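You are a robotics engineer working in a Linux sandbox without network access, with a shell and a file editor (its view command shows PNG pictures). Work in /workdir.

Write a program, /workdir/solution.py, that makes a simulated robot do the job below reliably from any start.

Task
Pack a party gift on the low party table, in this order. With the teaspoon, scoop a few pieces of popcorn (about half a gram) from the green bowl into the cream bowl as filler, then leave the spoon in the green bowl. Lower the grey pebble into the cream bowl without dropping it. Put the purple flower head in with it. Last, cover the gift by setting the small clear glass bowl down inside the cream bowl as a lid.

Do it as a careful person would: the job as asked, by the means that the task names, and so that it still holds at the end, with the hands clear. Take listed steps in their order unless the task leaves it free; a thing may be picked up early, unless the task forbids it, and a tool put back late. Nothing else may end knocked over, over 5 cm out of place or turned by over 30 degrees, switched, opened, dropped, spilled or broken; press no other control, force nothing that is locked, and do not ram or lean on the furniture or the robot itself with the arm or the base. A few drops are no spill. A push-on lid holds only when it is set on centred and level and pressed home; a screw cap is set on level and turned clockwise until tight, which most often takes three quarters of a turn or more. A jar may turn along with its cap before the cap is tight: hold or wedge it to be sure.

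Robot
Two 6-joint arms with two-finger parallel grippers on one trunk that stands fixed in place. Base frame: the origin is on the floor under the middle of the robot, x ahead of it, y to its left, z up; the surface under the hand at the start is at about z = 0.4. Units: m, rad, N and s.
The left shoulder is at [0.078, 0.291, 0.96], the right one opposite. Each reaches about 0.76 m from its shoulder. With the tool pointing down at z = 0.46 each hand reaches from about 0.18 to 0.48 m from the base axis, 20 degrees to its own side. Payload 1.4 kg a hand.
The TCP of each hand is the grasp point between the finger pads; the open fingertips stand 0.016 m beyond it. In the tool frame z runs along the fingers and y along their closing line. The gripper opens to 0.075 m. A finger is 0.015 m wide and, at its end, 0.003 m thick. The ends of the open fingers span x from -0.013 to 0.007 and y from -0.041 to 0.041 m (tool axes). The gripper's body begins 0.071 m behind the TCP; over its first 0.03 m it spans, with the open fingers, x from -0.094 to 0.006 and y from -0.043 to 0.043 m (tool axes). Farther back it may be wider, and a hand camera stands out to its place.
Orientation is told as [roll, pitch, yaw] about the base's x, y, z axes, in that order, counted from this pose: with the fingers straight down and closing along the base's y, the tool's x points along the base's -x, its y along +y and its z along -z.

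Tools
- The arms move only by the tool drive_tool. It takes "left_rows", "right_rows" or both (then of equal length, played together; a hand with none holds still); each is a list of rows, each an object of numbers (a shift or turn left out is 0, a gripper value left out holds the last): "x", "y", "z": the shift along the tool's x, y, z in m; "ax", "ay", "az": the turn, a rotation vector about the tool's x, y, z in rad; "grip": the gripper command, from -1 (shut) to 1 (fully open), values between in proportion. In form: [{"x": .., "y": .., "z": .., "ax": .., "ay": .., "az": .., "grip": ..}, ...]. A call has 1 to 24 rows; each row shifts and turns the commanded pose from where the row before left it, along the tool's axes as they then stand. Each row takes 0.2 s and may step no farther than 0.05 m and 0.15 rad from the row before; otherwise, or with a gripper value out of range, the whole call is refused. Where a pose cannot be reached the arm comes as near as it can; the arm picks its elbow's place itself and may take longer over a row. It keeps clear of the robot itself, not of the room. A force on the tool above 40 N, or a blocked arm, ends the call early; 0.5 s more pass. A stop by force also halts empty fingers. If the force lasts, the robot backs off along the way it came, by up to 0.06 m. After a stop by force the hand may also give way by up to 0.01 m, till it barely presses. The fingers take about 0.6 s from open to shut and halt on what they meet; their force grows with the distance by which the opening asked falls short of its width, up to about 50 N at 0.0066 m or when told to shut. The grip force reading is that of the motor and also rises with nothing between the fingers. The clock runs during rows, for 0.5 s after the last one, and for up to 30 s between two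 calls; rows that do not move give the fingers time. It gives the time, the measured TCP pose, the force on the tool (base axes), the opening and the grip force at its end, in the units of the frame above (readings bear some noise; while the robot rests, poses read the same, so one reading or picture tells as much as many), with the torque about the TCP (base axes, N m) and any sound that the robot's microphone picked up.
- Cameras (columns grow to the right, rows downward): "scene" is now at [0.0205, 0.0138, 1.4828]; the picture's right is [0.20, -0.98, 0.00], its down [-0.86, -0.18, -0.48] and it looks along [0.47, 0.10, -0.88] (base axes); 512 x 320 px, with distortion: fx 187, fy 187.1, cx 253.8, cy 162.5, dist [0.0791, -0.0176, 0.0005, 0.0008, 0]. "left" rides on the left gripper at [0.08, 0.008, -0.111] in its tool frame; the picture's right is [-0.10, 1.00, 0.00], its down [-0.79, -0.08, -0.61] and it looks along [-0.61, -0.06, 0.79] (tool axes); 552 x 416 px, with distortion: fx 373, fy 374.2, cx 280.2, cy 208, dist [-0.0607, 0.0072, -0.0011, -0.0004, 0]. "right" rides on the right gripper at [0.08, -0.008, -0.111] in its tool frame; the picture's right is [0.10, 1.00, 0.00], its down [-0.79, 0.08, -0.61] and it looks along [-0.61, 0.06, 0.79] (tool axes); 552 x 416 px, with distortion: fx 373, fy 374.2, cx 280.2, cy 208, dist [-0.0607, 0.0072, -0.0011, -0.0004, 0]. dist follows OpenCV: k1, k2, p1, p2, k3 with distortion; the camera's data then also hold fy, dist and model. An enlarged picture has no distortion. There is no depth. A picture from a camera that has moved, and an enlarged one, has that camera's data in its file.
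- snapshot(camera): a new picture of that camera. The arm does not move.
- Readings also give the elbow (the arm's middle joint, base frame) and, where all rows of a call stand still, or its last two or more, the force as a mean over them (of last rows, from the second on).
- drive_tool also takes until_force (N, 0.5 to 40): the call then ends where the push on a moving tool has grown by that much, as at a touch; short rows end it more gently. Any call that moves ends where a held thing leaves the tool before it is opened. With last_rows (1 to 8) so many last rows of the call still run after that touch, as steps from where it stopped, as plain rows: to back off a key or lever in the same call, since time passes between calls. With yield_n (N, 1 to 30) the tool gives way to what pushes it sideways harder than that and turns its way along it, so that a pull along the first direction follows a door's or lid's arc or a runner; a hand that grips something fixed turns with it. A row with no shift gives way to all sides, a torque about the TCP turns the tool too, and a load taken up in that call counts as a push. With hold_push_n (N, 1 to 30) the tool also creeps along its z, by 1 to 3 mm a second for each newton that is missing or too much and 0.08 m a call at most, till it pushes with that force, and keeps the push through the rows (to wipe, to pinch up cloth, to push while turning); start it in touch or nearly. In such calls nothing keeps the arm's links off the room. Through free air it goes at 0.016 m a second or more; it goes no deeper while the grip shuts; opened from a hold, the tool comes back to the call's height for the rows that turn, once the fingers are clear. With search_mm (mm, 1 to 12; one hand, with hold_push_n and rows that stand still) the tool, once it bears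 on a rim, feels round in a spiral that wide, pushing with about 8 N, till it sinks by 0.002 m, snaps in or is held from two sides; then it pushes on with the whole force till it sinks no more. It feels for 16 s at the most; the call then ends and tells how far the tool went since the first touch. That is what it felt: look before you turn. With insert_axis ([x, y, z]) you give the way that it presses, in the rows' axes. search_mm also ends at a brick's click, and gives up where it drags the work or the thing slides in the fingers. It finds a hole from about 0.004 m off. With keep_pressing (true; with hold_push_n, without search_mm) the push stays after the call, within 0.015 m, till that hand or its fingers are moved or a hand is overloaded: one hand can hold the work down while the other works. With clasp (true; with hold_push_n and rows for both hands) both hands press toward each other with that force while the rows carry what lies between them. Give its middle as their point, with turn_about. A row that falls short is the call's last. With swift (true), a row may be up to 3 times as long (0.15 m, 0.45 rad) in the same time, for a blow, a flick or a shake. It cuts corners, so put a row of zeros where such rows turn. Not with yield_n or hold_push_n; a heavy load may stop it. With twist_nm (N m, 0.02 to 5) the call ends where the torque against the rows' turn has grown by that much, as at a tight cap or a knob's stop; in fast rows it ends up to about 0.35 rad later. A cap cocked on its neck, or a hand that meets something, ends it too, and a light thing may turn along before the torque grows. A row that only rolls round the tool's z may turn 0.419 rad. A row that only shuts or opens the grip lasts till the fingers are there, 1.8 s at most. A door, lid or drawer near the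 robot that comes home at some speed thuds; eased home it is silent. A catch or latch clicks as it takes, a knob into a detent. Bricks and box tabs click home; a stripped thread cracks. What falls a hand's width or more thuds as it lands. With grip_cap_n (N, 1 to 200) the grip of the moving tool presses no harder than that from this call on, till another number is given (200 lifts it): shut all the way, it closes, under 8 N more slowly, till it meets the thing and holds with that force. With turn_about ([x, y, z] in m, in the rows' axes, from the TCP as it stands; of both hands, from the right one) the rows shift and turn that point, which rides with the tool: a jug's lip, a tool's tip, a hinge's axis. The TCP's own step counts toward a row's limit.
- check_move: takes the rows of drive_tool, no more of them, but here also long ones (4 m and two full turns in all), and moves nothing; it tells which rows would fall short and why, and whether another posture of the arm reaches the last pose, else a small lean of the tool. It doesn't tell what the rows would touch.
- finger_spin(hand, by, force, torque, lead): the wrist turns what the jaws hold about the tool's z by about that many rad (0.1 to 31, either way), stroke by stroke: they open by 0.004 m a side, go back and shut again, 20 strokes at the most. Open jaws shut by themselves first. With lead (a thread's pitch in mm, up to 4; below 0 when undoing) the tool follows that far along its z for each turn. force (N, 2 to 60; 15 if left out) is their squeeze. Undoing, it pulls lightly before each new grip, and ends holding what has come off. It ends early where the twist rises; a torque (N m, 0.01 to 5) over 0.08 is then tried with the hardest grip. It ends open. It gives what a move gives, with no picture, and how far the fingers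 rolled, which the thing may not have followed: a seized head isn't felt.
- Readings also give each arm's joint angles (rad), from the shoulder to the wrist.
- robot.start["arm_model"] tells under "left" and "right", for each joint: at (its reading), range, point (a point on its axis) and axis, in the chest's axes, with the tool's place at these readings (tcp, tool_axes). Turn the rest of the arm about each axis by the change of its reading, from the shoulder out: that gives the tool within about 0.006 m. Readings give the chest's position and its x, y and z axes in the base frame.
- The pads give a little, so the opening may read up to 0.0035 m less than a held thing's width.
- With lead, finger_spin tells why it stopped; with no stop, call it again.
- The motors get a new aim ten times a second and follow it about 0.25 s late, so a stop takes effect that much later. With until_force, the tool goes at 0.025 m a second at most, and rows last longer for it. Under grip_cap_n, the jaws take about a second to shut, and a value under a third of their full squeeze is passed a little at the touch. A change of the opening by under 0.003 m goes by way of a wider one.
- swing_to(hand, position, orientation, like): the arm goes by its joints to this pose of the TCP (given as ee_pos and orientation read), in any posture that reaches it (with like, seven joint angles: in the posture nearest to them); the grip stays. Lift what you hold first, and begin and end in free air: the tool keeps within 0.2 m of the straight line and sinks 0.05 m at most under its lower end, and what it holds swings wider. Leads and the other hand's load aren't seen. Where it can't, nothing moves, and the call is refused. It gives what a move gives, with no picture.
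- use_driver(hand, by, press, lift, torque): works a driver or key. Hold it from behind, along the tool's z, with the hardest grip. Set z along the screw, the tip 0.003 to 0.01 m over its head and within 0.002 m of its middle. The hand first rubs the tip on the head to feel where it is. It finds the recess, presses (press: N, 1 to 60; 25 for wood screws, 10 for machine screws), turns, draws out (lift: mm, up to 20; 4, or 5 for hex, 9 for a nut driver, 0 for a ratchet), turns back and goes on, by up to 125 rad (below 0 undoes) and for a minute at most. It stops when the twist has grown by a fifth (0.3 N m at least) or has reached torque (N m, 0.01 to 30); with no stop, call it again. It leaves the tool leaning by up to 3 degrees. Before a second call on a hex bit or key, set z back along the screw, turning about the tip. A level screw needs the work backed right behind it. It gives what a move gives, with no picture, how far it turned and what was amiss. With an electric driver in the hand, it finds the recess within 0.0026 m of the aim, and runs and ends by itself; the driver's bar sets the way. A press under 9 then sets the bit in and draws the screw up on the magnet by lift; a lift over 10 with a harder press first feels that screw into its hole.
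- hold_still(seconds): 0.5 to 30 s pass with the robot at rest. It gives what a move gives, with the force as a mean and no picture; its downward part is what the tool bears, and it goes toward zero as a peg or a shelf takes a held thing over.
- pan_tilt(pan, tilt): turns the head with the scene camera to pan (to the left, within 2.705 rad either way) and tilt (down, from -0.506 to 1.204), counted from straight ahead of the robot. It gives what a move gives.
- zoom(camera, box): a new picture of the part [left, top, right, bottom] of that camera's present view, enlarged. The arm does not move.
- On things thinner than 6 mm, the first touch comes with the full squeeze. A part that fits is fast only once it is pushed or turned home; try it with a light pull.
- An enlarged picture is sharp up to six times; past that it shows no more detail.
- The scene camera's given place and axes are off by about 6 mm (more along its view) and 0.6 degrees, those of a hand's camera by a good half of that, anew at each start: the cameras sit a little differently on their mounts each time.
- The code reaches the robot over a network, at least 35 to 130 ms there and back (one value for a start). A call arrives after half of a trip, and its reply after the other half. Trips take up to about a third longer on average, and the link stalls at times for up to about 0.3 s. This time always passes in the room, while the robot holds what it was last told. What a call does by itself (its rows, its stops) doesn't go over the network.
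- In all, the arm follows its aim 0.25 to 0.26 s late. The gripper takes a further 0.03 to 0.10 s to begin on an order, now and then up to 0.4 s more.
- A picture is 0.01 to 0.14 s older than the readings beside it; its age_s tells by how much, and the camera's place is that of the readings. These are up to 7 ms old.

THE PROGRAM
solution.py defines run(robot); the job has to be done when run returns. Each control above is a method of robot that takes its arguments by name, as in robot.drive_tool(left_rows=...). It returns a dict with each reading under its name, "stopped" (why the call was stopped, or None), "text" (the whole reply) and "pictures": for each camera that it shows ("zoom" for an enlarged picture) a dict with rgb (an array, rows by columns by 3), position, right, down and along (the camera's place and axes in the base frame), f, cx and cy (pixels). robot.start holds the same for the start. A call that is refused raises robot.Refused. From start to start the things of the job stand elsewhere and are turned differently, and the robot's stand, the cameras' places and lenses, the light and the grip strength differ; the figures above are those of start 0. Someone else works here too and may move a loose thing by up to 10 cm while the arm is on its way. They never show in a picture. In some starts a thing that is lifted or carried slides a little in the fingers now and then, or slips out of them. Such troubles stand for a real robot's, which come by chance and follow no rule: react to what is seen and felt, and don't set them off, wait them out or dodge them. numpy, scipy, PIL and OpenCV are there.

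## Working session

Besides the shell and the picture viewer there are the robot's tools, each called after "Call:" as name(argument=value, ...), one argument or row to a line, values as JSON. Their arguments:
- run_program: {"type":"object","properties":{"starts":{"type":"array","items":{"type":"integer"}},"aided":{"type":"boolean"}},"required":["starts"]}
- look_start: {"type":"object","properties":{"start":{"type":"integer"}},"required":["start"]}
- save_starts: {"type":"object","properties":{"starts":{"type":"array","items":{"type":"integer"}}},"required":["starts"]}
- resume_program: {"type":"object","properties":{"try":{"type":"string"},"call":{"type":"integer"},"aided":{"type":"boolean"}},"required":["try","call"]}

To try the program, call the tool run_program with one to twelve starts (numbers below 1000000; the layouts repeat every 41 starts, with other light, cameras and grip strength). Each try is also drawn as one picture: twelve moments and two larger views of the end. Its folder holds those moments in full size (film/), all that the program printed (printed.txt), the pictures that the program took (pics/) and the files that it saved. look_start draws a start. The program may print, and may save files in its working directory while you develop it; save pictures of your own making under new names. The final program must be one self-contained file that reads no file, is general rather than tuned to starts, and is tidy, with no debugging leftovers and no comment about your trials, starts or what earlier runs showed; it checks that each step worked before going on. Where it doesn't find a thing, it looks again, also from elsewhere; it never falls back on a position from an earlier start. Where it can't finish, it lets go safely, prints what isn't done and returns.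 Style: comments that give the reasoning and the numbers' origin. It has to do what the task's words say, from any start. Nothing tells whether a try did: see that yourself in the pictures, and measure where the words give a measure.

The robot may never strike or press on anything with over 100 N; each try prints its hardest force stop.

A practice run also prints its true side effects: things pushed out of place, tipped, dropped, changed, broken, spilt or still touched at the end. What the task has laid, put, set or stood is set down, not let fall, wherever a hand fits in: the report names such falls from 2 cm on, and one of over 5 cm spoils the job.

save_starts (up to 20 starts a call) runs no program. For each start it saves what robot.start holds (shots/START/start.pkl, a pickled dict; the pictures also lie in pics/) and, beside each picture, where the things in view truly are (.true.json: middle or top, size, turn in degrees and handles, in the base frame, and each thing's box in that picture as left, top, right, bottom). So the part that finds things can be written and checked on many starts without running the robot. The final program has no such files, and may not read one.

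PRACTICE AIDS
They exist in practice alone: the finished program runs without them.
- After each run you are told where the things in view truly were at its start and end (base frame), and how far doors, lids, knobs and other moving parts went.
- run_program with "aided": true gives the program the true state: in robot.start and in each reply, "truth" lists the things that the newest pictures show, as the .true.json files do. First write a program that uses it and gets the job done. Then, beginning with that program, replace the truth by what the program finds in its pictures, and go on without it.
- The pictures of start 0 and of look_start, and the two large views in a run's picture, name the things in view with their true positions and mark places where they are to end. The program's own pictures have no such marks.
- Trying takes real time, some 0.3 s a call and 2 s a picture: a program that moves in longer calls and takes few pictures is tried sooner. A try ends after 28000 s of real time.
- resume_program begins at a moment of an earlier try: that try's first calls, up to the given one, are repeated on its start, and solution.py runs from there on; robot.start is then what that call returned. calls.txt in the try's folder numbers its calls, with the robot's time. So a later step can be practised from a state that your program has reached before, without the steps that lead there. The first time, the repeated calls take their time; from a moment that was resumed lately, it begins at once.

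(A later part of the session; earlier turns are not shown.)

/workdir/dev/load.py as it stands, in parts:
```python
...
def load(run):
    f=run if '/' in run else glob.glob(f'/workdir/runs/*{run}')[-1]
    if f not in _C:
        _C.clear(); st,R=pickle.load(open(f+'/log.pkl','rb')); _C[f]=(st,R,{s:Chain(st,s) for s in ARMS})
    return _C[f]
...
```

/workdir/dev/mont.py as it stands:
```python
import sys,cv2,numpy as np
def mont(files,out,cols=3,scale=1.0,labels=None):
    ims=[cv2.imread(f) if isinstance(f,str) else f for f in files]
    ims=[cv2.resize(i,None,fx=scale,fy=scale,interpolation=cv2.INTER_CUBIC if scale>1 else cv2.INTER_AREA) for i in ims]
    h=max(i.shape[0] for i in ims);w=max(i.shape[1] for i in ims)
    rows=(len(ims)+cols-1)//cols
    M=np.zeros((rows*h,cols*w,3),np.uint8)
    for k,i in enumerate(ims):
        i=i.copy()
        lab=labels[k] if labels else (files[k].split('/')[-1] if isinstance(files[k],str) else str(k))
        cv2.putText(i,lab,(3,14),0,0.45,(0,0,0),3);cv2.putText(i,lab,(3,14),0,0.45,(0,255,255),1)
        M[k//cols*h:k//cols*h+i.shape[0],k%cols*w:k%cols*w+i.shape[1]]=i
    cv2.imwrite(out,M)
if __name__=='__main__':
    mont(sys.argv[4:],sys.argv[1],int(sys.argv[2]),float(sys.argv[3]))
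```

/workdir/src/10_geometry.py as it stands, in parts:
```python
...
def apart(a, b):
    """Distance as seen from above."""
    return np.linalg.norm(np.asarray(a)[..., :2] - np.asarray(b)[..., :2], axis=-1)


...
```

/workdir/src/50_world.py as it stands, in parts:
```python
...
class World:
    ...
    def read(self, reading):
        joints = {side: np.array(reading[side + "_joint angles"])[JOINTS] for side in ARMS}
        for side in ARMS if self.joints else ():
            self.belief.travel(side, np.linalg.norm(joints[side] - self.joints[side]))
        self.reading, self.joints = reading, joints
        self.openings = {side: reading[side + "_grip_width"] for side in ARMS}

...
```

View /tmp/m.png

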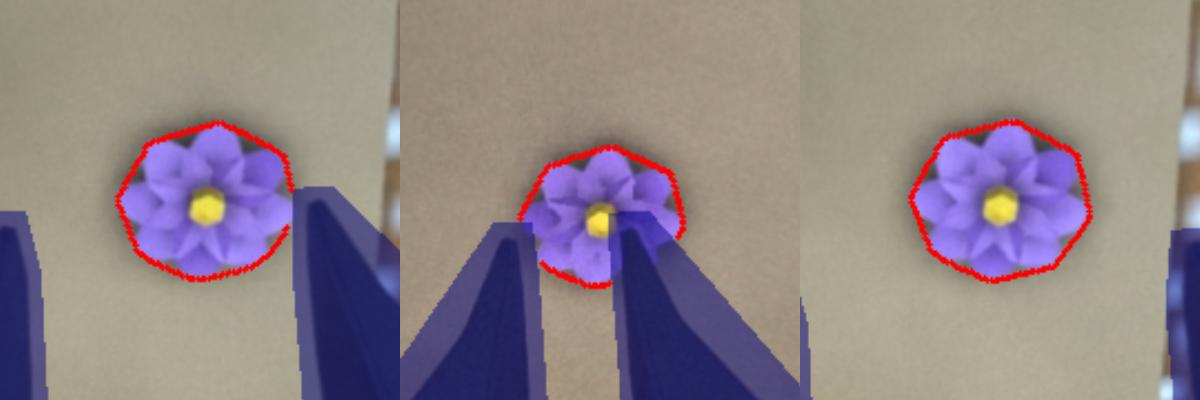

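```bash
cd /workdir; cat > dev/moves.py <<'E'
# moves.py glob : true moves of things not in a hand
exec(open('/workdir/dev/load.py').read())
for f in sorted(glob.glob('/workdir/runs/'+sys.argv[1])):
    if not os.path.exists(f+'/log.pkl'): continue
    st,R,ch=load(f); last={}; o=[]
    for i,r in enumerate(R):
        T=r['truth'] or []
        for t in T:
            n=t['name']; c=np.array(t['centre'])
            if n=='snack bowl':
                ks=[k for k in last if k.startswith('snack')]
                n=min(ks,key=lambda k:apart(last[k][0],c)) if len(ks)==2 else None
                if n is None:
                    if sum(u['name']=='snack bowl' for u in T)==2: last['snackG' if c[1]==min(u['centre'][1] for u in T if u['name']=='snack bowl') else 'snackC']=(c,r['t'])
                    continue
            if n in last and apart(last[n][0],c)>0.012 and c[2]<0.44 and last[n][0][2]<0.44 and not (n=='teaspoon' and r['t']>75): o.append(f"{n.split()[-1]} {apart(last[n][0],c)*1e3:.0f}mm {last[n][1]}-{r['t']} {r['tag']}")
            last[n]=(c,r['t'])
    print(f.split('/')[-1],'; '.join(o))
E
python3 dev/moves.py '02[15]_start*'; python3 dev/moves.py '018_start*'
```

```text
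021_start23 brush 36mm 6.0-6.0 find_things; brush 29mm 6.0-6.0 find_things; brush 36mm 6.0-6.0 find_things; brush 29mm 6.0-6.0 find_things; brush 30mm 6.0-6.0 find_things; brush 36mm 6.0-6.0 find_things; brush 29mm 6.0-6.0 find_things; brush 36mm 6.0-6.0 find_things; brush 29mm 6.0-6.0 find_things; brush 30mm 6.0-7.8 find_things/search; brush 36mm 7.8-7.8 find_things/search; brush 29mm 7.8-7.8 find_things/search; brush 36mm 7.8-7.8 find_things/search; brush 29mm 7.8-7.8 find_things/search; brush 30mm 7.8-7.8 find_things/search; brush 36mm 7.8-7.8 find_things/search; brush 29mm 7.8-7.8 find_things/search; brush 36mm 7.8-7.8 find_things/search; brush 29mm 7.8-7.8 find_things/search; brush 30mm 7.8-7.8 find_things/search; brush 36mm 7.8-7.8 find_things/search; brush 29mm 7.8-7.8 find_things/search; brush 36mm 7.8-7.8 find_things/search; brush 29mm 7.8-7.8 find_things/search; brush 29mm 13.9-13.9 find_things/calibrate; brush 36mm 13.9-13.9 find_things/calibrate; brush 29mm 13.9-13.9 find_things/calibrate; brush 36mm 13.9-13.9 find_things/calibrate; brush 30mm 13.9-15.5 find_things/calibrate; brush 43mm 15.5-15.5 find_things/calibrate; brush 22mm 17.9-17.9 find_things/calibrate; brush 29mm 17.9-17.9 find_things/calibrate; brush 22mm 17.9-17.9 find_things/calibrate; brush 29mm 17.9-17.9 find_things/calibrate; brush 36mm 17.9-24.6 find_things/calibrate; brush 36mm 24.6-24.6 find_things/calibrate; brush 36mm 24.6-24.6 find_things/calibrate; brush 29mm 24.6-24.6 find_things/calibrate; brush 36mm 29.1-29.1 find_things/calibrate; brush 36mm 29.1-29.1 find_things/calibrate; teaspoon 88mm 41.1-61.1 take_spoon/inspect; brush 36mm 29.1-264.2 go_through_green/has_stayed; brush 36mm 264.2-264.2 go_through_green/has_stayed; brush 36mm 264.2-264.2 go_through_green/is_held_flat; brush 36mm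 264.2-264.2 go_through_green/is_held_flat; brush 30mm 264.2-281.1 pour/has_stayed; brush 43mm 281.1-281.1 pour/has_stayed; brush 36mm 316.5-316.5 lower_pebble/popcorn_in_cream; brush 43mm 316.5-316.5 lower_pebble/popcorn_in_cream; brush 36mm 316.5-316.5 lower_pebble/popcorn_in_cream; brush 30mm 316.5-319.8 take_pebble/inspect; brush 43mm 319.8-323.3 take_pebble/has_stayed; brush 36mm 343.9-343.9 lower_pebble/popcorn_in_cream; brush 43mm 343.9-343.9 lower_pebble/popcorn_in_cream; brush 36mm 343.9-343.9 lower_pebble/popcorn_in_cream; brush 30mm 343.9-347.2 take_pebble/inspect; brush 43mm 347.2-350.9 take_pebble/has_stayed; brush 36mm 369.3-369.3 lower_pebble/popcorn_in_cream; brush 36mm 369.3-369.3 lower_pebble/popcorn_in_cream; brush 29mm 369.3-369.3 lower_pebble/popcorn_in_cream; brush 30mm 369.3-372.6 take_pebble/inspect; brush 43mm 372.6-376.4 take_pebble/has_stayed
021_start30 brush 43mm 6.3-6.3 find_things; brush 43mm 6.3-8.1 find_things/search; brush 43mm 8.1-8.1 find_things/search; brush 43mm 8.1-8.1 find_things/search; brush 30mm 8.1-13.9 find_things/calibrate; brush 36mm 13.9-13.9 find_things/calibrate; brush 36mm 13.9-15.8 find_things/calibrate; brush 15mm 15.8-15.8 find_things/calibrate; brush 15mm 15.8-18.7 find_things/calibrate; brush 36mm 18.7-18.7 find_things/calibrate; brush 43mm 18.7-18.7 find_things/calibrate; brush 36mm 18.7-18.7 find_things/calibrate; brush 43mm 25.8-27.6 find_things/calibrate; brush 43mm 27.6-30.2 find_things/calibrate; brush 43mm 30.2-33.8 take_spoon/inspect; teaspoon 29mm 38.1-54.9 take_spoon/inspect; brush 43mm 87.1-91.0 pinch_spoon/has_stayed; brush 43mm 91.0-105.9 take_spoon/inspect; brush 43mm 105.9-109.9 pinch_spoon/has_stayed; brush 43mm 109.9-120.8 take_spoon/is_held_flat; brush 43mm 120.8-129.1 scoop_popcorn/popcorn_in_cream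; brush 43mm 129.1-131.6 go_through_green/has_stayed; brush 43mm 131.6-131.6 go_through_green/is_held_flat; brush 43mm 131.6-147.5 scoop_popcorn/popcorn_on_spoon; brush 30mm 147.5-152.5 pour/has_stayed; brush 43mm 152.5-152.5 pour/has_stayed; brush 43mm 169.5-172.0 go_through_green/has_stayed; brush 43mm 172.0-172.0 go_through_green/is_held_flat; brush 43mm 172.0-188.2 lower_pebble/popcorn_in_cream; brush 43mm 191.2-195.4 take_pebble/has_stayed; brush 43mm 195.4-209.7 over_cream/has_stayed; brush 36mm 209.7-223.5 check_in_cream/inspect; brush 15mm 223.5-223.5 check_in_cream/inspect; head 18mm 230.0-234.8 take_flower/has_stayed; brush 43mm 230.0-234.8 take_flower/has_stayed; head 42mm 234.8-242.5 put_flower/popcorn_in_cream; brush 43mm 245.2-247.2 take_flower/inspect; brush 16mm 247.2-247.2 take_flower/inspect; brush 15mm 247.2-247.2 take_flower/inspect; brush 43mm 247.2-251.7 take_flower/has_stayed; brush 16mm 251.7-251.7 take_flower/has_stayed; brush 15mm 251.7-251.7 take_flower/has_stayed; brush 15mm 251.7-272.5 over_cream/has_stayed; brush 36mm 272.5-272.5 over_cream/has_stayed; brush 15mm 272.5-282.5 check_in_cream/inspect; brush 43mm 282.5-282.5 check_in_cream/inspect; brush 43mm 284.9-284.9 check_in_cream/inspect; brush 36mm 284.9-287.2 take_glass/inspect; brush 43mm 287.2-292.3 take_glass/has_stayed; brush 15mm 292.3-301.9 over_cream/has_stayed; brush 36mm 301.9-301.9 over_cream/has_stayed; brush 36mm 301.9-317.2 check_in_cream/inspect; brush 15mm 317.2-317.2 check_in_cream/inspect; brush 22mm 317.2-317.2 check_in_cream/inspect
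021_start9 brush 43mm 6.1-6.1 find_things; brush 43mm 6.1-6.1 find_things; brush 43mm 7.9-7.9 find_things/search; brush 43mm 7.9-7.9 find_things/search; brush 43mm 7.9-7.9 find_things/search; brush 16mm 7.9-14.0 find_things/calibrate; brush 15mm 14.0-14.0 find_things/calibrate; brush 23mm 14.0-14.0 find_things/calibrate; brush 30mm 14.0-14.0 find_things/calibrate; brush 36mm 14.0-14.0 find_things/calibrate; brush 43mm 14.0-16.1 find_things/calibrate; brush 15mm 16.1-18.5 find_things/calibrate; brush 43mm 18.5-18.5 find_things/calibrate; brush 43mm 25.4-25.4 find_things/calibrate; brush 43mm 27.0-27.0 find_things/calibrate; brush 22mm 29.4-29.4 find_things/calibrate; brush 29mm 29.4-29.4 find_things/calibrate; brush 22mm 29.4-29.4 find_things/calibrate; brush 29mm 29.4-29.4 find_things/calibrate; teaspoon 30mm 38.8-56.9 take_spoon/inspect; brush 36mm 29.4-126.2 take_spoon/inspect; brush 43mm 160.2-160.2 take_spoon/inspect; brush 16mm 160.2-166.9 pinch_spoon/has_stayed; brush 43mm 178.7-178.7 take_spoon/is_held_flat; brush 36mm 178.7-191.1 go_through_green/has_stayed; brush 43mm 191.1-191.1 go_through_green/has_stayed; brush 43mm 191.1-191.1 go_through_green/is_held_flat; brush 43mm 215.1-215.1 pour/has_stayed; brush 43mm 236.1-236.1 go_through_green/has_stayed; brush 43mm 236.1-236.1 go_through_green/is_held_flat; brush 36mm 257.5-257.5 pour/has_stayed; brush 43mm 278.2-278.2 go_through_green/has_stayed; brush 43mm 278.2-278.2 go_through_green/is_held_flat; brush 36mm 298.5-298.5 pour/has_stayed; brush 43mm 319.4-319.4 go_through_green/has_stayed; brush 43mm 319.4-319.4 go_through_green/is_held_flat; brush 43mm 334.6-334.6 lower_pebble/popcorn_in_cream; brush 30mm 334.6-338.0 take_pebble/inspect; brush 43mm 338.0-342.7 take_pebble/has_stayed; brush 43mm 342.7-356.8 over_cream/has_stayed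; brush 43mm 356.8-372.4 check_in_cream/inspect; brush 43mm 376.6-376.6 put_flower/popcorn_in_cream; brush 30mm 376.6-380.0 take_flower/inspect; brush 43mm 383.7-383.7 take_flower/make_way; brush 30mm 383.7-387.1 take_glass/inspect; brush 43mm 387.1-392.4 take_glass/has_stayed; head 68mm 392.4-424.2 take_flower/make_way; brush 43mm 392.4-424.2 take_flower/make_way; brush 22mm 424.2-424.2 take_flower/make_way; brush 16mm 424.2-424.2 take_flower/make_way; brush 15mm 424.2-424.2 take_flower/make_way; brush 43mm 424.2-443.2 take_flower/inspect; brush 43mm 443.2-447.3 take_flower/has_stayed; brush 43mm 447.3-466.7 over_cream/has_stayed; brush 22mm 466.7-478.2 check_in_cream/inspect; brush 16mm 478.2-478.2 check_in_cream/inspect; brush 36mm 478.2-478.2 check_in_cream/inspect; brush 43mm 478.2-480.3 take_glass/inspect; brush 43mm 480.3-485.1 take_glass/has_stayed; brush 22mm 485.1-493.6 over_cream/has_stayed; brush 16mm 493.6-493.6 over_cream/has_stayed; brush 23mm 493.6-493.6 over_cream/has_stayed; brush 36mm 493.6-493.6 over_cream/has_stayed; brush 22mm 493.6-493.6 over_cream/has_stayed; brush 16mm 493.6-493.6 over_cream/has_stayed; brush 23mm 493.6-493.6 over_cream/has_stayed; brush 36mm 493.6-493.6 over_cream/has_stayed; brush 22mm 493.6-495.2 over_cream/has_stayed; brush 16mm 495.2-495.2 over_cream/has_stayed; brush 23mm 495.2-495.2 over_cream/has_stayed; brush 36mm 495.2-495.2 over_cream/has_stayed; brush 22mm 495.2-495.2 over_cream/has_stayed; brush 16mm 495.2-495.2 over_cream/has_stayed; brush 23mm 495.2-495.2 over_cream/has_stayed; brush 36mm 495.2-495.2 over_cream/has_stayed; head 15mm 495.2-514.3 check_in_cream/inspect; brush 29mm 495.2-514.3 check_in_cream/inspect; brush 15mm 514.3-514.3 check_in_cream/inspect; brush 22mm 514.3-514.3 check_in_cream/inspect; brush 30mm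 514.3-514.3 check_in_cream/inspect
025_start0 brush 43mm 5.9-5.9 find_things; brush 43mm 5.9-5.9 find_things; brush 43mm 7.6-7.6 find_things/search; brush 43mm 7.6-7.6 find_things/search; brush 43mm 7.6-7.6 find_things/search; brush 36mm 15.3-15.3 find_things/calibrate; brush 43mm 15.3-17.1 find_things/calibrate; brush 15mm 17.1-20.2 find_things/calibrate; brush 43mm 20.2-20.2 find_things/calibrate; brush 43mm 27.0-27.0 find_things/calibrate; brush 43mm 28.6-28.6 find_things/calibrate; brush 22mm 31.3-31.3 find_things/calibrate; brush 29mm 31.3-31.3 find_things/calibrate; brush 22mm 31.3-31.3 find_things/calibrate; brush 29mm 31.3-31.3 find_things/calibrate; teaspoon 15mm 40.2-68.1 take_spoon/inspect; brush 36mm 31.3-105.2 scoop_popcorn/popcorn_in_cream; brush 43mm 105.2-105.2 scoop_popcorn/popcorn_in_cream; brush 22mm 105.2-107.9 go_through_green/has_stayed; brush 43mm 107.9-107.9 go_through_green/has_stayed; brush 43mm 107.9-107.9 go_through_green/is_held_flat; brush 43mm 123.3-123.3 scoop_popcorn/popcorn_on_spoon; brush 16mm 123.3-131.2 pour/has_stayed; brush 36mm 131.2-131.2 pour/has_stayed; brush 43mm 148.6-148.6 scoop_popcorn/popcorn_in_cream; brush 22mm 148.6-151.2 go_through_green/has_stayed; brush 43mm 151.2-151.2 go_through_green/has_stayed; brush 43mm 151.2-151.2 go_through_green/is_held_flat; brush 43mm 166.3-166.3 scoop_popcorn/popcorn_on_spoon; brush 36mm 174.2-174.2 pour/has_stayed; brush 43mm 191.8-191.8 scoop_popcorn/popcorn_in_cream; brush 22mm 191.8-194.5 go_through_green/has_stayed; brush 43mm 194.5-194.5 go_through_green/has_stayed; brush 43mm 194.5-194.5 go_through_green/is_held_flat; brush 43mm 210.9-210.9 leave_spoon; brush 43mm 212.5-212.5 lower_pebble/popcorn_in_cream; brush 30mm 212.5-216.0 take_pebble/inspect; brush 43mm 216.0-220.2 take_pebble/has_stayed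; brush 36mm 220.2-237.7 over_cream/has_stayed; brush 15mm 237.7-237.7 over_cream/has_stayed; brush 22mm 237.7-237.7 over_cream/has_stayed; brush 22mm 237.7-253.9 check_in_cream/inspect; brush 16mm 253.9-253.9 check_in_cream/inspect; brush 23mm 253.9-253.9 check_in_cream/inspect; brush 36mm 253.9-253.9 check_in_cream/inspect; brush 43mm 258.2-258.2 put_flower/popcorn_in_cream; brush 30mm 258.2-260.8 take_flower/inspect; brush 16mm 260.8-260.8 take_flower/inspect; brush 15mm 260.8-260.8 take_flower/inspect; head 39mm 260.8-264.5 take_flower/has_stayed; brush 43mm 260.8-264.5 take_flower/has_stayed; brush 16mm 264.5-264.5 take_flower/has_stayed; brush 15mm 264.5-264.5 take_flower/has_stayed; head 57mm 264.5-270.5 put_flower/popcorn_in_cream; brush 43mm 270.5-270.5 put_flower/popcorn_in_cream; brush 30mm 270.5-273.1 take_flower/inspect; brush 16mm 273.1-273.1 take_flower/inspect; brush 15mm 273.1-273.1 take_flower/inspect; brush 43mm 273.1-275.6 take_flower/inspect; brush 43mm 275.6-279.1 take_flower/has_stayed; brush 29mm 279.1-299.1 over_cream/has_stayed; brush 15mm 299.1-299.1 over_cream/has_stayed; brush 23mm 299.1-299.1 over_cream/has_stayed; brush 30mm 299.1-299.1 over_cream/has_stayed; brush 36mm 299.1-299.1 over_cream/has_stayed; brush 22mm 299.1-311.3 check_in_cream/inspect; brush 16mm 311.3-311.3 check_in_cream/inspect; brush 23mm 311.3-311.3 check_in_cream/inspect; brush 36mm 311.3-311.3 check_in_cream/inspect; brush 43mm 311.3-313.2 take_glass/inspect; brush 43mm 313.2-318.0 take_glass/has_stayed; brush 15mm 318.0-326.6 over_cream/has_stayed; brush 36mm 326.6-326.6 over_cream/has_stayed; brush 29mm 326.6-339.6 check_in_cream/inspect; brush 15mm 339.6-339.6 check_in_cream/inspect; brush 22mm 339.6-339.6 check_in_cream/inspect; brush 30mm 339.6-339.6 check_in_cream/inspect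; brush 43mm 343.9-343.9 
025_start1 brush 43mm 6.1-6.1 find_things; brush 43mm 6.1-6.1 find_things; brush 43mm 7.8-7.8 find_things/search; brush 43mm 7.8-7.8 find_things/search; brush 43mm 7.8-7.8 find_things/search; brush 22mm 15.1-15.1 find_things/calibrate; brush 29mm 15.1-15.1 find_things/calibrate; brush 22mm 15.1-15.1 find_things/calibrate; brush 29mm 15.1-15.1 find_things/calibrate; brush 30mm 15.1-17.0 find_things/calibrate; brush 43mm 17.0-17.0 find_things/calibrate; brush 15mm 19.7-19.7 find_things/calibrate; brush 22mm 19.7-19.7 find_things/calibrate; brush 16mm 19.7-19.7 find_things/calibrate; brush 22mm 19.7-19.7 find_things/calibrate; brush 36mm 19.7-26.5 find_things/calibrate; brush 43mm 26.5-26.5 find_things/calibrate; brush 43mm 28.2-28.2 find_things/calibrate; brush 29mm 30.7-30.7 find_things/calibrate; brush 36mm 30.7-30.7 find_things/calibrate; brush 29mm 30.7-30.7 find_things/calibrate; brush 36mm 30.7-30.7 find_things/calibrate; brush 36mm 30.7-33.9 take_spoon/inspect; brush 43mm 33.9-33.9 take_spoon/inspect; brush 43mm 41.2-41.2 pinch_spoon/has_stayed; brush 43mm 54.9-54.9 take_spoon/is_held_flat; brush 43mm 66.8-66.8 go_through_green/has_stayed; brush 43mm 66.8-66.8 go_through_green/is_held_flat; brush 43mm 82.3-82.3 go_through_green/has_stayed; brush 43mm 82.3-82.3 go_through_green/is_held_flat; brush 22mm 100.6-100.6 pour/has_stayed; brush 29mm 100.6-100.6 pour/has_stayed; brush 22mm 100.6-100.6 pour/has_stayed; brush 29mm 100.6-100.6 pour/has_stayed; brush 36mm 100.6-120.7 go_through_green/has_stayed; brush 43mm 120.7-120.7 go_through_green/has_stayed; brush 43mm 120.7-120.7 go_through_green/is_held_flat; brush 22mm 138.2-138.2 pour/has_stayed; brush 29mm 138.2-138.2 pour/has_stayed; brush 22mm 138.2-138.2 pour/has_stayed; brush 29mm 138.2-138.2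 pour/has_stayed; brush 36mm 138.2-158.5 go_through_green/has_stayed; brush 43mm 158.5-158.5 go_through_green/has_stayed; brush 43mm 158.5-158.5 go_through_green/is_held_flat; brush 43mm 174.3-174.3 go_through_green/has_stayed; brush 43mm 174.3-174.3 go_through_green/is_held_flat; brush 43mm 190.0-190.0 go_through_green/has_stayed; brush 43mm 190.0-190.0 go_through_green/is_held_flat; brush 22mm 208.7-208.7 pour/has_stayed; brush 29mm 208.7-208.7 pour/has_stayed; brush 22mm 208.7-208.7 pour/has_stayed; brush 29mm 208.7-208.7 pour/has_stayed; brush 36mm 208.7-229.1 go_through_green/has_stayed; brush 43mm 229.1-229.1 go_through_green/has_stayed; brush 43mm 229.1-229.1 go_through_green/is_held_flat; brush 43mm 244.5-244.5 go_through_green/has_stayed; brush 43mm 244.5-244.5 go_through_green/is_held_flat; brush 22mm 262.1-262.1 pour/has_stayed; brush 29mm 262.1-262.1 pour/has_stayed; brush 22mm 262.1-262.1 pour/has_stayed; brush 29mm 262.1-262.1 pour/has_stayed; brush 36mm 262.1-282.1 go_through_green/has_stayed; brush 43mm 282.1-282.1 go_through_green/has_stayed; brush 43mm 282.1-282.1 go_through_green/is_held_flat; brush 43mm 296.2-296.2 leave_spoon; brush 43mm 297.8-297.8 lower_pebble/popcorn_in_cream; brush 30mm 297.8-301.0 take_pebble/inspect; brush 43mm 301.0-304.4 take_pebble/has_stayed; brush 15mm 304.4-326.9 over_cream/has_stayed; brush 29mm 326.9-326.9 over_cream/has_stayed; brush 36mm 326.9-326.9 over_cream/has_stayed; brush 29mm 326.9-326.9 over_cream/has_stayed; brush 36mm 326.9-326.9 over_cream/has_stayed; brush 30mm 326.9-345.2 check_in_cream/inspect; brush 29mm 345.2-345.2 check_in_cream/inspect; brush 36mm 345.2-345.2 check_in_cream/inspect; brush 29mm 345.2-345.2 check_in_cream/inspect; brush 36mm 345.2-345.2 check_in_cream/inspect; brush 36mm 345.2-349.5 put_flower/popcorn_in_cream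; brush 43mm 349.5-349.5 put_flower/popcorn_in_cream; brush 30mm 349.5-353.0 take_flower/inspect; brush 43mm 356.3-356.3 take_flower/make_way; brush 30mm 356.3-359.5 take_glass/inspect; brush 43mm 359.5-364.2 take_glass/has_stayed; head 43mm 364.2-390.7 take_flower/make_way; brush 43mm 364.2-390.7 take_flower/make_way; brush 16mm 390.7-390.7 take_flower/make_way; brush 15mm 390.7-390.7 take_flower/make_way; brush 43mm 390.7-407.8 take_flower/inspect; brush 43mm 407.8-412.3 take_flower/has_stayed; brush 43mm 418.9-418.9 put_flower/popcorn_in_cream; brush 30mm 418.9-421.9 take_flower/inspect; brush 43mm 421.9-425.5 take_flower/has_stayed; brush 15mm 425.5-445.4 over_cream/has_stayed; brush 36mm 445.4-445.4 over_cream/has_stayed; brush 43mm 445.4-445.4 over_cream/has_stayed; brush 36mm 445.4-445.4 over_cream/has_stayed; brush 36mm 454.6-454.6 check_in_cream/inspect; brush 36mm 454.6-454.6 check_in_cream/inspect; brush 43mm 456.4-461.4 take_glass/has_stayed; brush 15mm 461.4-472.0 over_cream/has_stayed; brush 22mm 472.0-472.0 over_cream/has_stayed; brush 29mm 472.0-472.0 over_cream/has_stayed; brush 22mm 472.0-472.0 over_cream/has_stayed; brush 29mm 472.0-472.0 over_cream/has_stayed; brush 30mm 472.0-472.0 over_cream/has_stayed; brush 22mm 472.0-472.0 over_cream/has_stayed; brush 29mm 472.0-472.0 over_cream/has_stayed; brush 22mm 472.0-472.0 over_cream/has_stayed; brush 29mm 472.0-472.0 over_cream/has_stayed; head 12mm 472.0-485.2 check_in_cream/inspect; brush 30mm 472.0-485.2 check_in_cream/inspect; brush 36mm 485.2-485.2 check_in_cream/inspect; brush 43mm 485.2-485.2 check_in_cream/inspect; brush 36mm 485.2-485.2 check_in_cream/inspect; brush 43mm 489.5-489.5 
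< truncated lines 6-12 >
...brush 22mm 16.0-16.0 find_things/calibrate; brush 22mm 16.0-16.0 find_things/calibrate; brush 30mm 16.0-17.6 find_things/calibrate; brush 43mm 17.6-17.6 find_things/calibrate; brush 15mm 20.4-20.4 find_things/calibrate; brush 22mm 20.4-20.4 find_things/calibrate; brush 16mm 20.4-20.4 find_things/calibrate; brush 22mm 20.4-20.4 find_things/calibrate; brush 36mm 20.4-27.3 find_things/calibrate; brush 43mm 27.3-27.3 find_things/calibrate; brush 43mm 28.8-28.8 find_things/calibrate; brush 22mm 28.8-31.5 find_things/calibrate; brush 43mm 31.5-31.5 find_things/calibrate; brush 43mm 35.0-35.0 take_spoon/inspect; brush 43mm 41.9-41.9 pinch_spoon/has_stayed; brush 30mm 41.9-88.1 pour/has_stayed; brush 22mm 88.1-88.1 pour/has_stayed; brush 29mm 88.1-88.1 pour/has_stayed; brush 22mm 88.1-88.1 pour/has_stayed; brush 29mm 88.1-88.1 pour/has_stayed; brush 36mm 88.1-126.4 lower_pebble/popcorn_in_cream; brush 43mm 126.4-126.4 lower_pebble/popcorn_in_cream; brush 30mm 126.4-129.5 take_pebble/inspect; brush 43mm 129.5-133.0 take_pebble/has_stayed; brush 15mm 133.0-147.7 over_cream/has_stayed; brush 43mm 147.7-147.7 over_cream/has_stayed; brush 43mm 161.9-161.9 check_in_cream/inspect; brush 43mm 165.8-165.8 put_flower/popcorn_in_cream; brush 30mm 165.8-169.4 take_flower/inspect; brush 43mm 173.1-173.1 take_flower/make_way; brush 30mm 173.1-176.2 take_glass/inspect; brush 43mm 176.2-180.9 take_glass/has_stayed; head 43mm 180.9-213.8 take_flower/make_way; brush 43mm 180.9-213.8 take_flower/make_way; brush 43mm 213.8-235.7 take_flower/inspect; brush 43mm 235.7-239.6 take_flower/has_stayed; brush 15mm 239.6-260.2 over_cream/has_stayed; brush 36mm 260.2-260.2 over_cream/has_stayed; brush 43mm 260.2-260.2 over_cream/has_stayed; brush 36mm 260.2-260.2 over_cream/has_stayed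; brush 29mm 273.8-273.8 check_in_cream/inspect; brush 36mm 273.8-273.8 check_in_cream/inspect; brush 29mm 273.8-273.8 check_in_cream/inspect; brush 36mm 273.8-273.8 check_in_cream/inspect; brush 43mm 275.8-280.7 take_glass/has_stayed; brush 15mm 280.7-290.4 over_cream/has_stayed; brush 29mm 290.4-290.4 over_cream/has_stayed; brush 29mm 290.4-290.4 over_cream/has_stayed; brush 30mm 290.4-308.0 check_in_cream/inspect; brush 36mm 308.0-308.0 check_in_cream/inspect; brush 43mm 308.0-308.0 check_in_cream/inspect; brush 36mm 308.0-308.0 check_in_cream/inspect
018_start16 brush 43mm 5.4-5.4 find_things; brush 43mm 5.4-5.4 find_things; brush 43mm 7.1-7.1 find_things/search; brush 43mm 7.1-7.1 find_things/search; brush 43mm 7.1-7.1 find_things/search; brush 16mm 14.4-14.4 find_things/calibrate; brush 36mm 14.4-14.4 find_things/calibrate; brush 43mm 14.4-16.1 find_things/calibrate; brush 15mm 16.1-18.8 find_things/calibrate; brush 43mm 18.8-18.8 find_things/calibrate; brush 43mm 25.9-25.9 find_things/calibrate; brush 36mm 30.2-30.2 find_things/calibrate; brush 36mm 30.2-30.2 find_things/calibrate; teaspoon 89mm 37.4-68.1 take_spoon/inspect; brush 36mm 30.2-73.3 pinch_spoon/has_stayed; brush 36mm 114.7-114.7 pour/has_stayed; brush 15mm 114.7-159.9 pour/has_stayed; brush 36mm 159.9-159.9 pour/has_stayed; brush 43mm 197.7-197.7 lower_pebble/popcorn_in_cream; brush 30mm 197.7-201.1 take_pebble/inspect; brush 43mm 201.1-205.5 take_pebble/has_stayed; brush 43mm 205.5-219.9 over_cream/has_stayed; brush 43mm 219.9-232.6 check_in_cream/inspect; brush 43mm 236.9-236.9 put_flower/popcorn_in_cream; brush 30mm 236.9-239.7 take_flower/inspect; brush 43mm 239.7-244.3 take_flower/has_stayed; brush 29mm 244.3-263.9 over_cream/has_stayed; brush 15mm 263.9-263.9 over_cream/has_stayed; brush 22mm 263.9-263.9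 over_cream/has_stayed; brush 30mm 263.9-263.9 over_cream/has_stayed; brush 36mm 263.9-266.5 over_cream/has_stayed; brush 15mm 266.5-266.5 over_cream/has_stayed; brush 22mm 266.5-278.1 check_in_cream/inspect; brush 16mm 278.1-278.1 check_in_cream/inspect; brush 23mm 278.1-278.1 check_in_cream/inspect; brush 36mm 278.1-278.1 check_in_cream/inspect; brush 15mm 278.1-280.7 check_in_cream/inspect; brush 36mm 280.7-280.7 check_in_cream/inspect; brush 43mm 280.7-283.1 take_glass/inspect; brush 43mm 283.1-288.5 take_glass/has_stayed; brush 29mm 288.5-297.0 over_cream/has_stayed; brush 15mm 297.0-297.0 over_cream/has_stayed; brush 22mm 297.0-297.0 over_cream/has_stayed; brush 30mm 297.0-297.0 over_cream/has_stayed; brush 29mm 297.0-297.0 over_cream/has_stayed; brush 15mm 297.0-297.0 over_cream/has_stayed; brush 22mm 297.0-297.0 over_cream/has_stayed; brush 30mm 297.0-297.0 over_cream/has_stayed; brush 29mm 297.0-298.5 over_cream/has_stayed; brush 15mm 298.5-298.5 over_cream/has_stayed; brush 22mm 298.5-298.5 over_cream/has_stayed; brush 30mm 298.5-298.5 over_cream/has_stayed; brush 43mm 298.5-314.3 check_in_cream/inspect
018_start2 brush 43mm 5.0-5.0 find_things; brush 43mm 5.0-5.0 find_things; brush 43mm 6.8-6.8 find_things/search; brush 43mm 6.8-6.8 find_things/search; brush 43mm 6.8-6.8 find_things/search; brush 16mm 6.8-13.8 find_things/calibrate; brush 15mm 13.8-13.8 find_things/calibrate; brush 23mm 13.8-13.8 find_things/calibrate; brush 30mm 13.8-13.8 find_things/calibrate; brush 36mm 13.8-13.8 find_things/calibrate; brush 43mm 13.8-16.1 find_things/calibrate; brush 15mm 16.1-18.9 find_things/calibrate; brush 43mm 18.9-18.9 find_things/calibrate; brush 43mm 26.0-26.0 find_things/calibrate; brush 43mm 27.6-27.6 find_things/calibrate; brush 36mm 27.6-30.4 find_things/calibrate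; brush 43mm 30.4-30.4 find_things/calibrate; brush 43mm 100.5-100.5 pour/has_stayed; brush 43mm 139.6-139.6 lower_pebble/popcorn_in_cream; brush 30mm 139.6-142.6 take_pebble/inspect; brush 43mm 142.6-146.3 take_pebble/has_stayed; brush 43mm 146.3-160.9 over_cream/has_stayed; brush 43mm 160.9-177.5 check_in_cream/inspect; brush 43mm 181.6-181.6 put_flower/popcorn_in_cream; brush 30mm 181.6-184.3 take_flower/inspect; brush 43mm 184.3-188.1 take_flower/has_stayed; brush 43mm 194.2-194.2 put_flower/popcorn_in_cream; brush 30mm 194.2-196.8 take_flower/inspect; brush 43mm 196.8-199.9 take_flower/has_stayed; brush 43mm 199.9-222.2 over_cream/has_stayed; brush 43mm 222.2-232.4 check_in_cream/inspect; brush 43mm 232.4-234.2 take_glass/inspect; brush 43mm 234.2-239.0 take_glass/has_stayed; brush 15mm 239.0-249.0 over_cream/has_stayed; brush 36mm 249.0-249.0 over_cream/has_stayed; brush 43mm 249.0-265.4 check_in_cream/inspect
018_start23 brush 36mm 6.0-6.0 find_things; brush 29mm 6.0-6.0 find_things; brush 36mm 6.0-6.0 find_things; brush 29mm 6.0-6.0 find_things; brush 30mm 6.0-6.0 find_things; brush 36mm 6.0-6.0 find_things; brush 29mm 6.0-6.0 find_things; brush 36mm 6.0-6.0 find_things; brush 29mm 6.0-6.0 find_things; brush 30mm 6.0-7.9 find_things/search; brush 36mm 7.9-7.9 find_things/search; brush 29mm 7.9-7.9 find_things/search; brush 36mm 7.9-7.9 find_things/search; brush 29mm 7.9-7.9 find_things/search; brush 30mm 7.9-7.9 find_things/search; brush 36mm 7.9-7.9 find_things/search; brush 29mm 7.9-7.9 find_things/search; brush 36mm 7.9-7.9 find_things/search; brush 29mm 7.9-7.9 find_things/search; brush 30mm 7.9-7.9 find_things/search; brush 36mm 7.9-7.9 find_things/search; brush 29mm 7.9-7.9 find_things/search; brush 36mm 7.9-7.9 find_things/search; brush 29mm 7.9-7.9 find_things/search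; brush 29mm 15.4-15.4 find_things/calibrate; brush 36mm 15.4-15.4 find_things/calibrate; brush 29mm 15.4-15.4 find_things/calibrate; brush 36mm 15.4-15.4 find_things/calibrate; brush 30mm 15.4-17.1 find_things/calibrate; brush 43mm 17.1-17.1 find_things/calibrate; brush 22mm 19.7-19.7 find_things/calibrate; brush 29mm 19.7-19.7 find_things/calibrate; brush 22mm 19.7-19.7 find_things/calibrate; brush 29mm 19.7-19.7 find_things/calibrate; brush 36mm 19.7-26.4 find_things/calibrate; brush 36mm 26.4-26.4 find_things/calibrate; brush 36mm 26.4-26.4 find_things/calibrate; brush 29mm 26.4-26.4 find_things/calibrate; brush 36mm 31.3-31.3 find_things/calibrate; brush 36mm 31.3-31.3 find_things/calibrate; teaspoon 26mm 44.0-70.5 take_spoon/inspect; brush 36mm 31.3-93.1 go_through_green/has_stayed; brush 22mm 110.2-110.2 pour/has_stayed; brush 29mm 110.2-110.2 pour/has_stayed; brush 22mm 110.2-110.2 pour/has_stayed; brush 29mm 110.2-110.2 pour/has_stayed; brush 36mm 110.2-150.4 take_spoon/inspect; brush 36mm 150.4-150.4 take_spoon/inspect; brush 36mm 150.4-152.7 take_spoon/inspect; brush 36mm 156.7-156.7 inspect/search; brush 43mm 156.7-156.7 inspect/search; brush 36mm 156.7-156.7 inspect/search; brush 36mm 156.7-156.7 inspect/search; brush 43mm 156.7-156.7 inspect/search; brush 36mm 156.7-156.7 inspect/search; brush 36mm 156.7-156.7 inspect/search; brush 43mm 156.7-156.7 inspect/search; brush 36mm 156.7-156.7 inspect/search; brush 30mm 156.7-161.8 inspect/search; brush 43mm 161.8-167.2 inspect/search; brush 16mm 167.2-167.2 inspect/search; brush 15mm 167.2-167.2 inspect/search; brush 43mm 167.2-172.4 inspect/search; brush 29mm 172.4-185.7 take_spoon/inspect; brush 36mm 185.7-185.7 take_spoon/inspect; brush 36mm 185.7-188.3 take_spoon/inspect; brush 36mm 192.4-192.4 inspect/search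; brush 43mm 192.4-192.4 inspect/search; brush 36mm 192.4-192.4 inspect/search; brush 36mm 192.4-192.4 inspect/search; brush 43mm 192.4-192.4 inspect/search; brush 36mm 192.4-192.4 inspect/search; brush 36mm 192.4-192.4 inspect/search; brush 43mm 192.4-192.4 inspect/search; brush 36mm 192.4-192.4 inspect/search; brush 30mm 192.4-197.0 inspect/search; brush 43mm 197.0-202.3 inspect/search; brush 16mm 202.3-202.3 inspect/search; brush 15mm 202.3-202.3 inspect/search; brush 43mm 202.3-207.7 inspect/search
018_start30 brush 43mm 6.4-6.4 find_things; brush 43mm 6.4-8.2 find_things/search; brush 43mm 8.2-8.2 find_things/search; brush 43mm 8.2-8.2 find_things/search; brush 30mm 8.2-15.5 find_things/calibrate; brush 43mm 15.5-15.5 find_things/calibrate; brush 29mm 15.5-17.4 find_things/calibrate; brush 15mm 17.4-17.4 find_things/calibrate; brush 15mm 17.4-20.3 find_things/calibrate; brush 36mm 20.3-20.3 find_things/calibrate; brush 43mm 20.3-20.3 find_things/calibrate; brush 36mm 20.3-20.3 find_things/calibrate; brush 43mm 27.4-29.5 find_things/calibrate; brush 43mm 29.5-32.2 find_things/calibrate; brush 43mm 32.2-36.0 take_spoon/inspect
018_start9 brush 43mm 6.1-6.1 find_things; brush 43mm 6.1-6.1 find_things; brush 43mm 7.9-7.9 find_things/search; brush 43mm 7.9-7.9 find_things/search; brush 43mm 7.9-7.9 find_things/search; brush 16mm 7.9-15.3 find_things/calibrate; brush 15mm 15.3-15.3 find_things/calibrate; brush 23mm 15.3-15.3 find_things/calibrate; brush 30mm 15.3-15.3 find_things/calibrate; brush 36mm 15.3-15.3 find_things/calibrate; brush 43mm 15.3-17.5 find_things/calibrate; brush 15mm 17.5-20.8 find_things/calibrate; brush 43mm 20.8-20.8 find_things/calibrate; brush 43mm 27.8-27.8 find_things/calibrate; brush 43mm 29.5-29.5 find_things/calibrate; brush 22mm 32.2-32.2 find_things/calibrate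; brush 29mm 32.2-32.2 find_things/calibrate; brush 22mm 32.2-32.2 find_things/calibrate; brush 29mm 32.2-32.2 find_things/calibrate; teaspoon 27mm 41.8-62.6 take_spoon/inspect; brush 36mm 32.2-128.3 go_through_green/has_stayed; brush 43mm 128.3-128.3 go_through_green/has_stayed; brush 43mm 150.0-150.0 pour/has_stayed; brush 36mm 164.6-164.6 take_spoon/inspect; brush 15mm 164.6-167.4 take_spoon/inspect; brush 36mm 167.4-167.4 take_spoon/inspect; brush 43mm 172.5-172.5 inspect/search; brush 43mm 172.5-172.5 inspect/search; brush 43mm 172.5-172.5 inspect/search; brush 30mm 172.5-177.2 inspect/search; brush 43mm 177.2-182.6 inspect/search; brush 16mm 182.6-182.6 inspect/search; brush 15mm 182.6-182.6 inspect/search; brush 15mm 182.6-188.1 inspect/search; brush 36mm 188.1-188.1 inspect/search; brush 15mm 188.1-203.1 take_spoon/inspect; brush 36mm 203.1-203.1 take_spoon/inspect; brush 29mm 203.1-206.1 take_spoon/inspect; brush 15mm 206.1-206.1 take_spoon/inspect; brush 23mm 206.1-206.1 take_spoon/inspect; brush 30mm 206.1-206.1 take_spoon/inspect; brush 36mm 206.1-206.1 take_spoon/inspect; brush 43mm 211.2-211.2 inspect/search; brush 43mm 211.2-211.2 inspect/search; brush 43mm 211.2-211.2 inspect/search; brush 30mm 211.2-215.9 inspect/search; brush 43mm 215.9-221.2 inspect/search; brush 16mm 221.2-221.2 inspect/search; brush 15mm 221.2-221.2 inspect/search; brush 15mm 221.2-226.8 inspect/search; brush 36mm 226.8-226.8 inspect/search
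```

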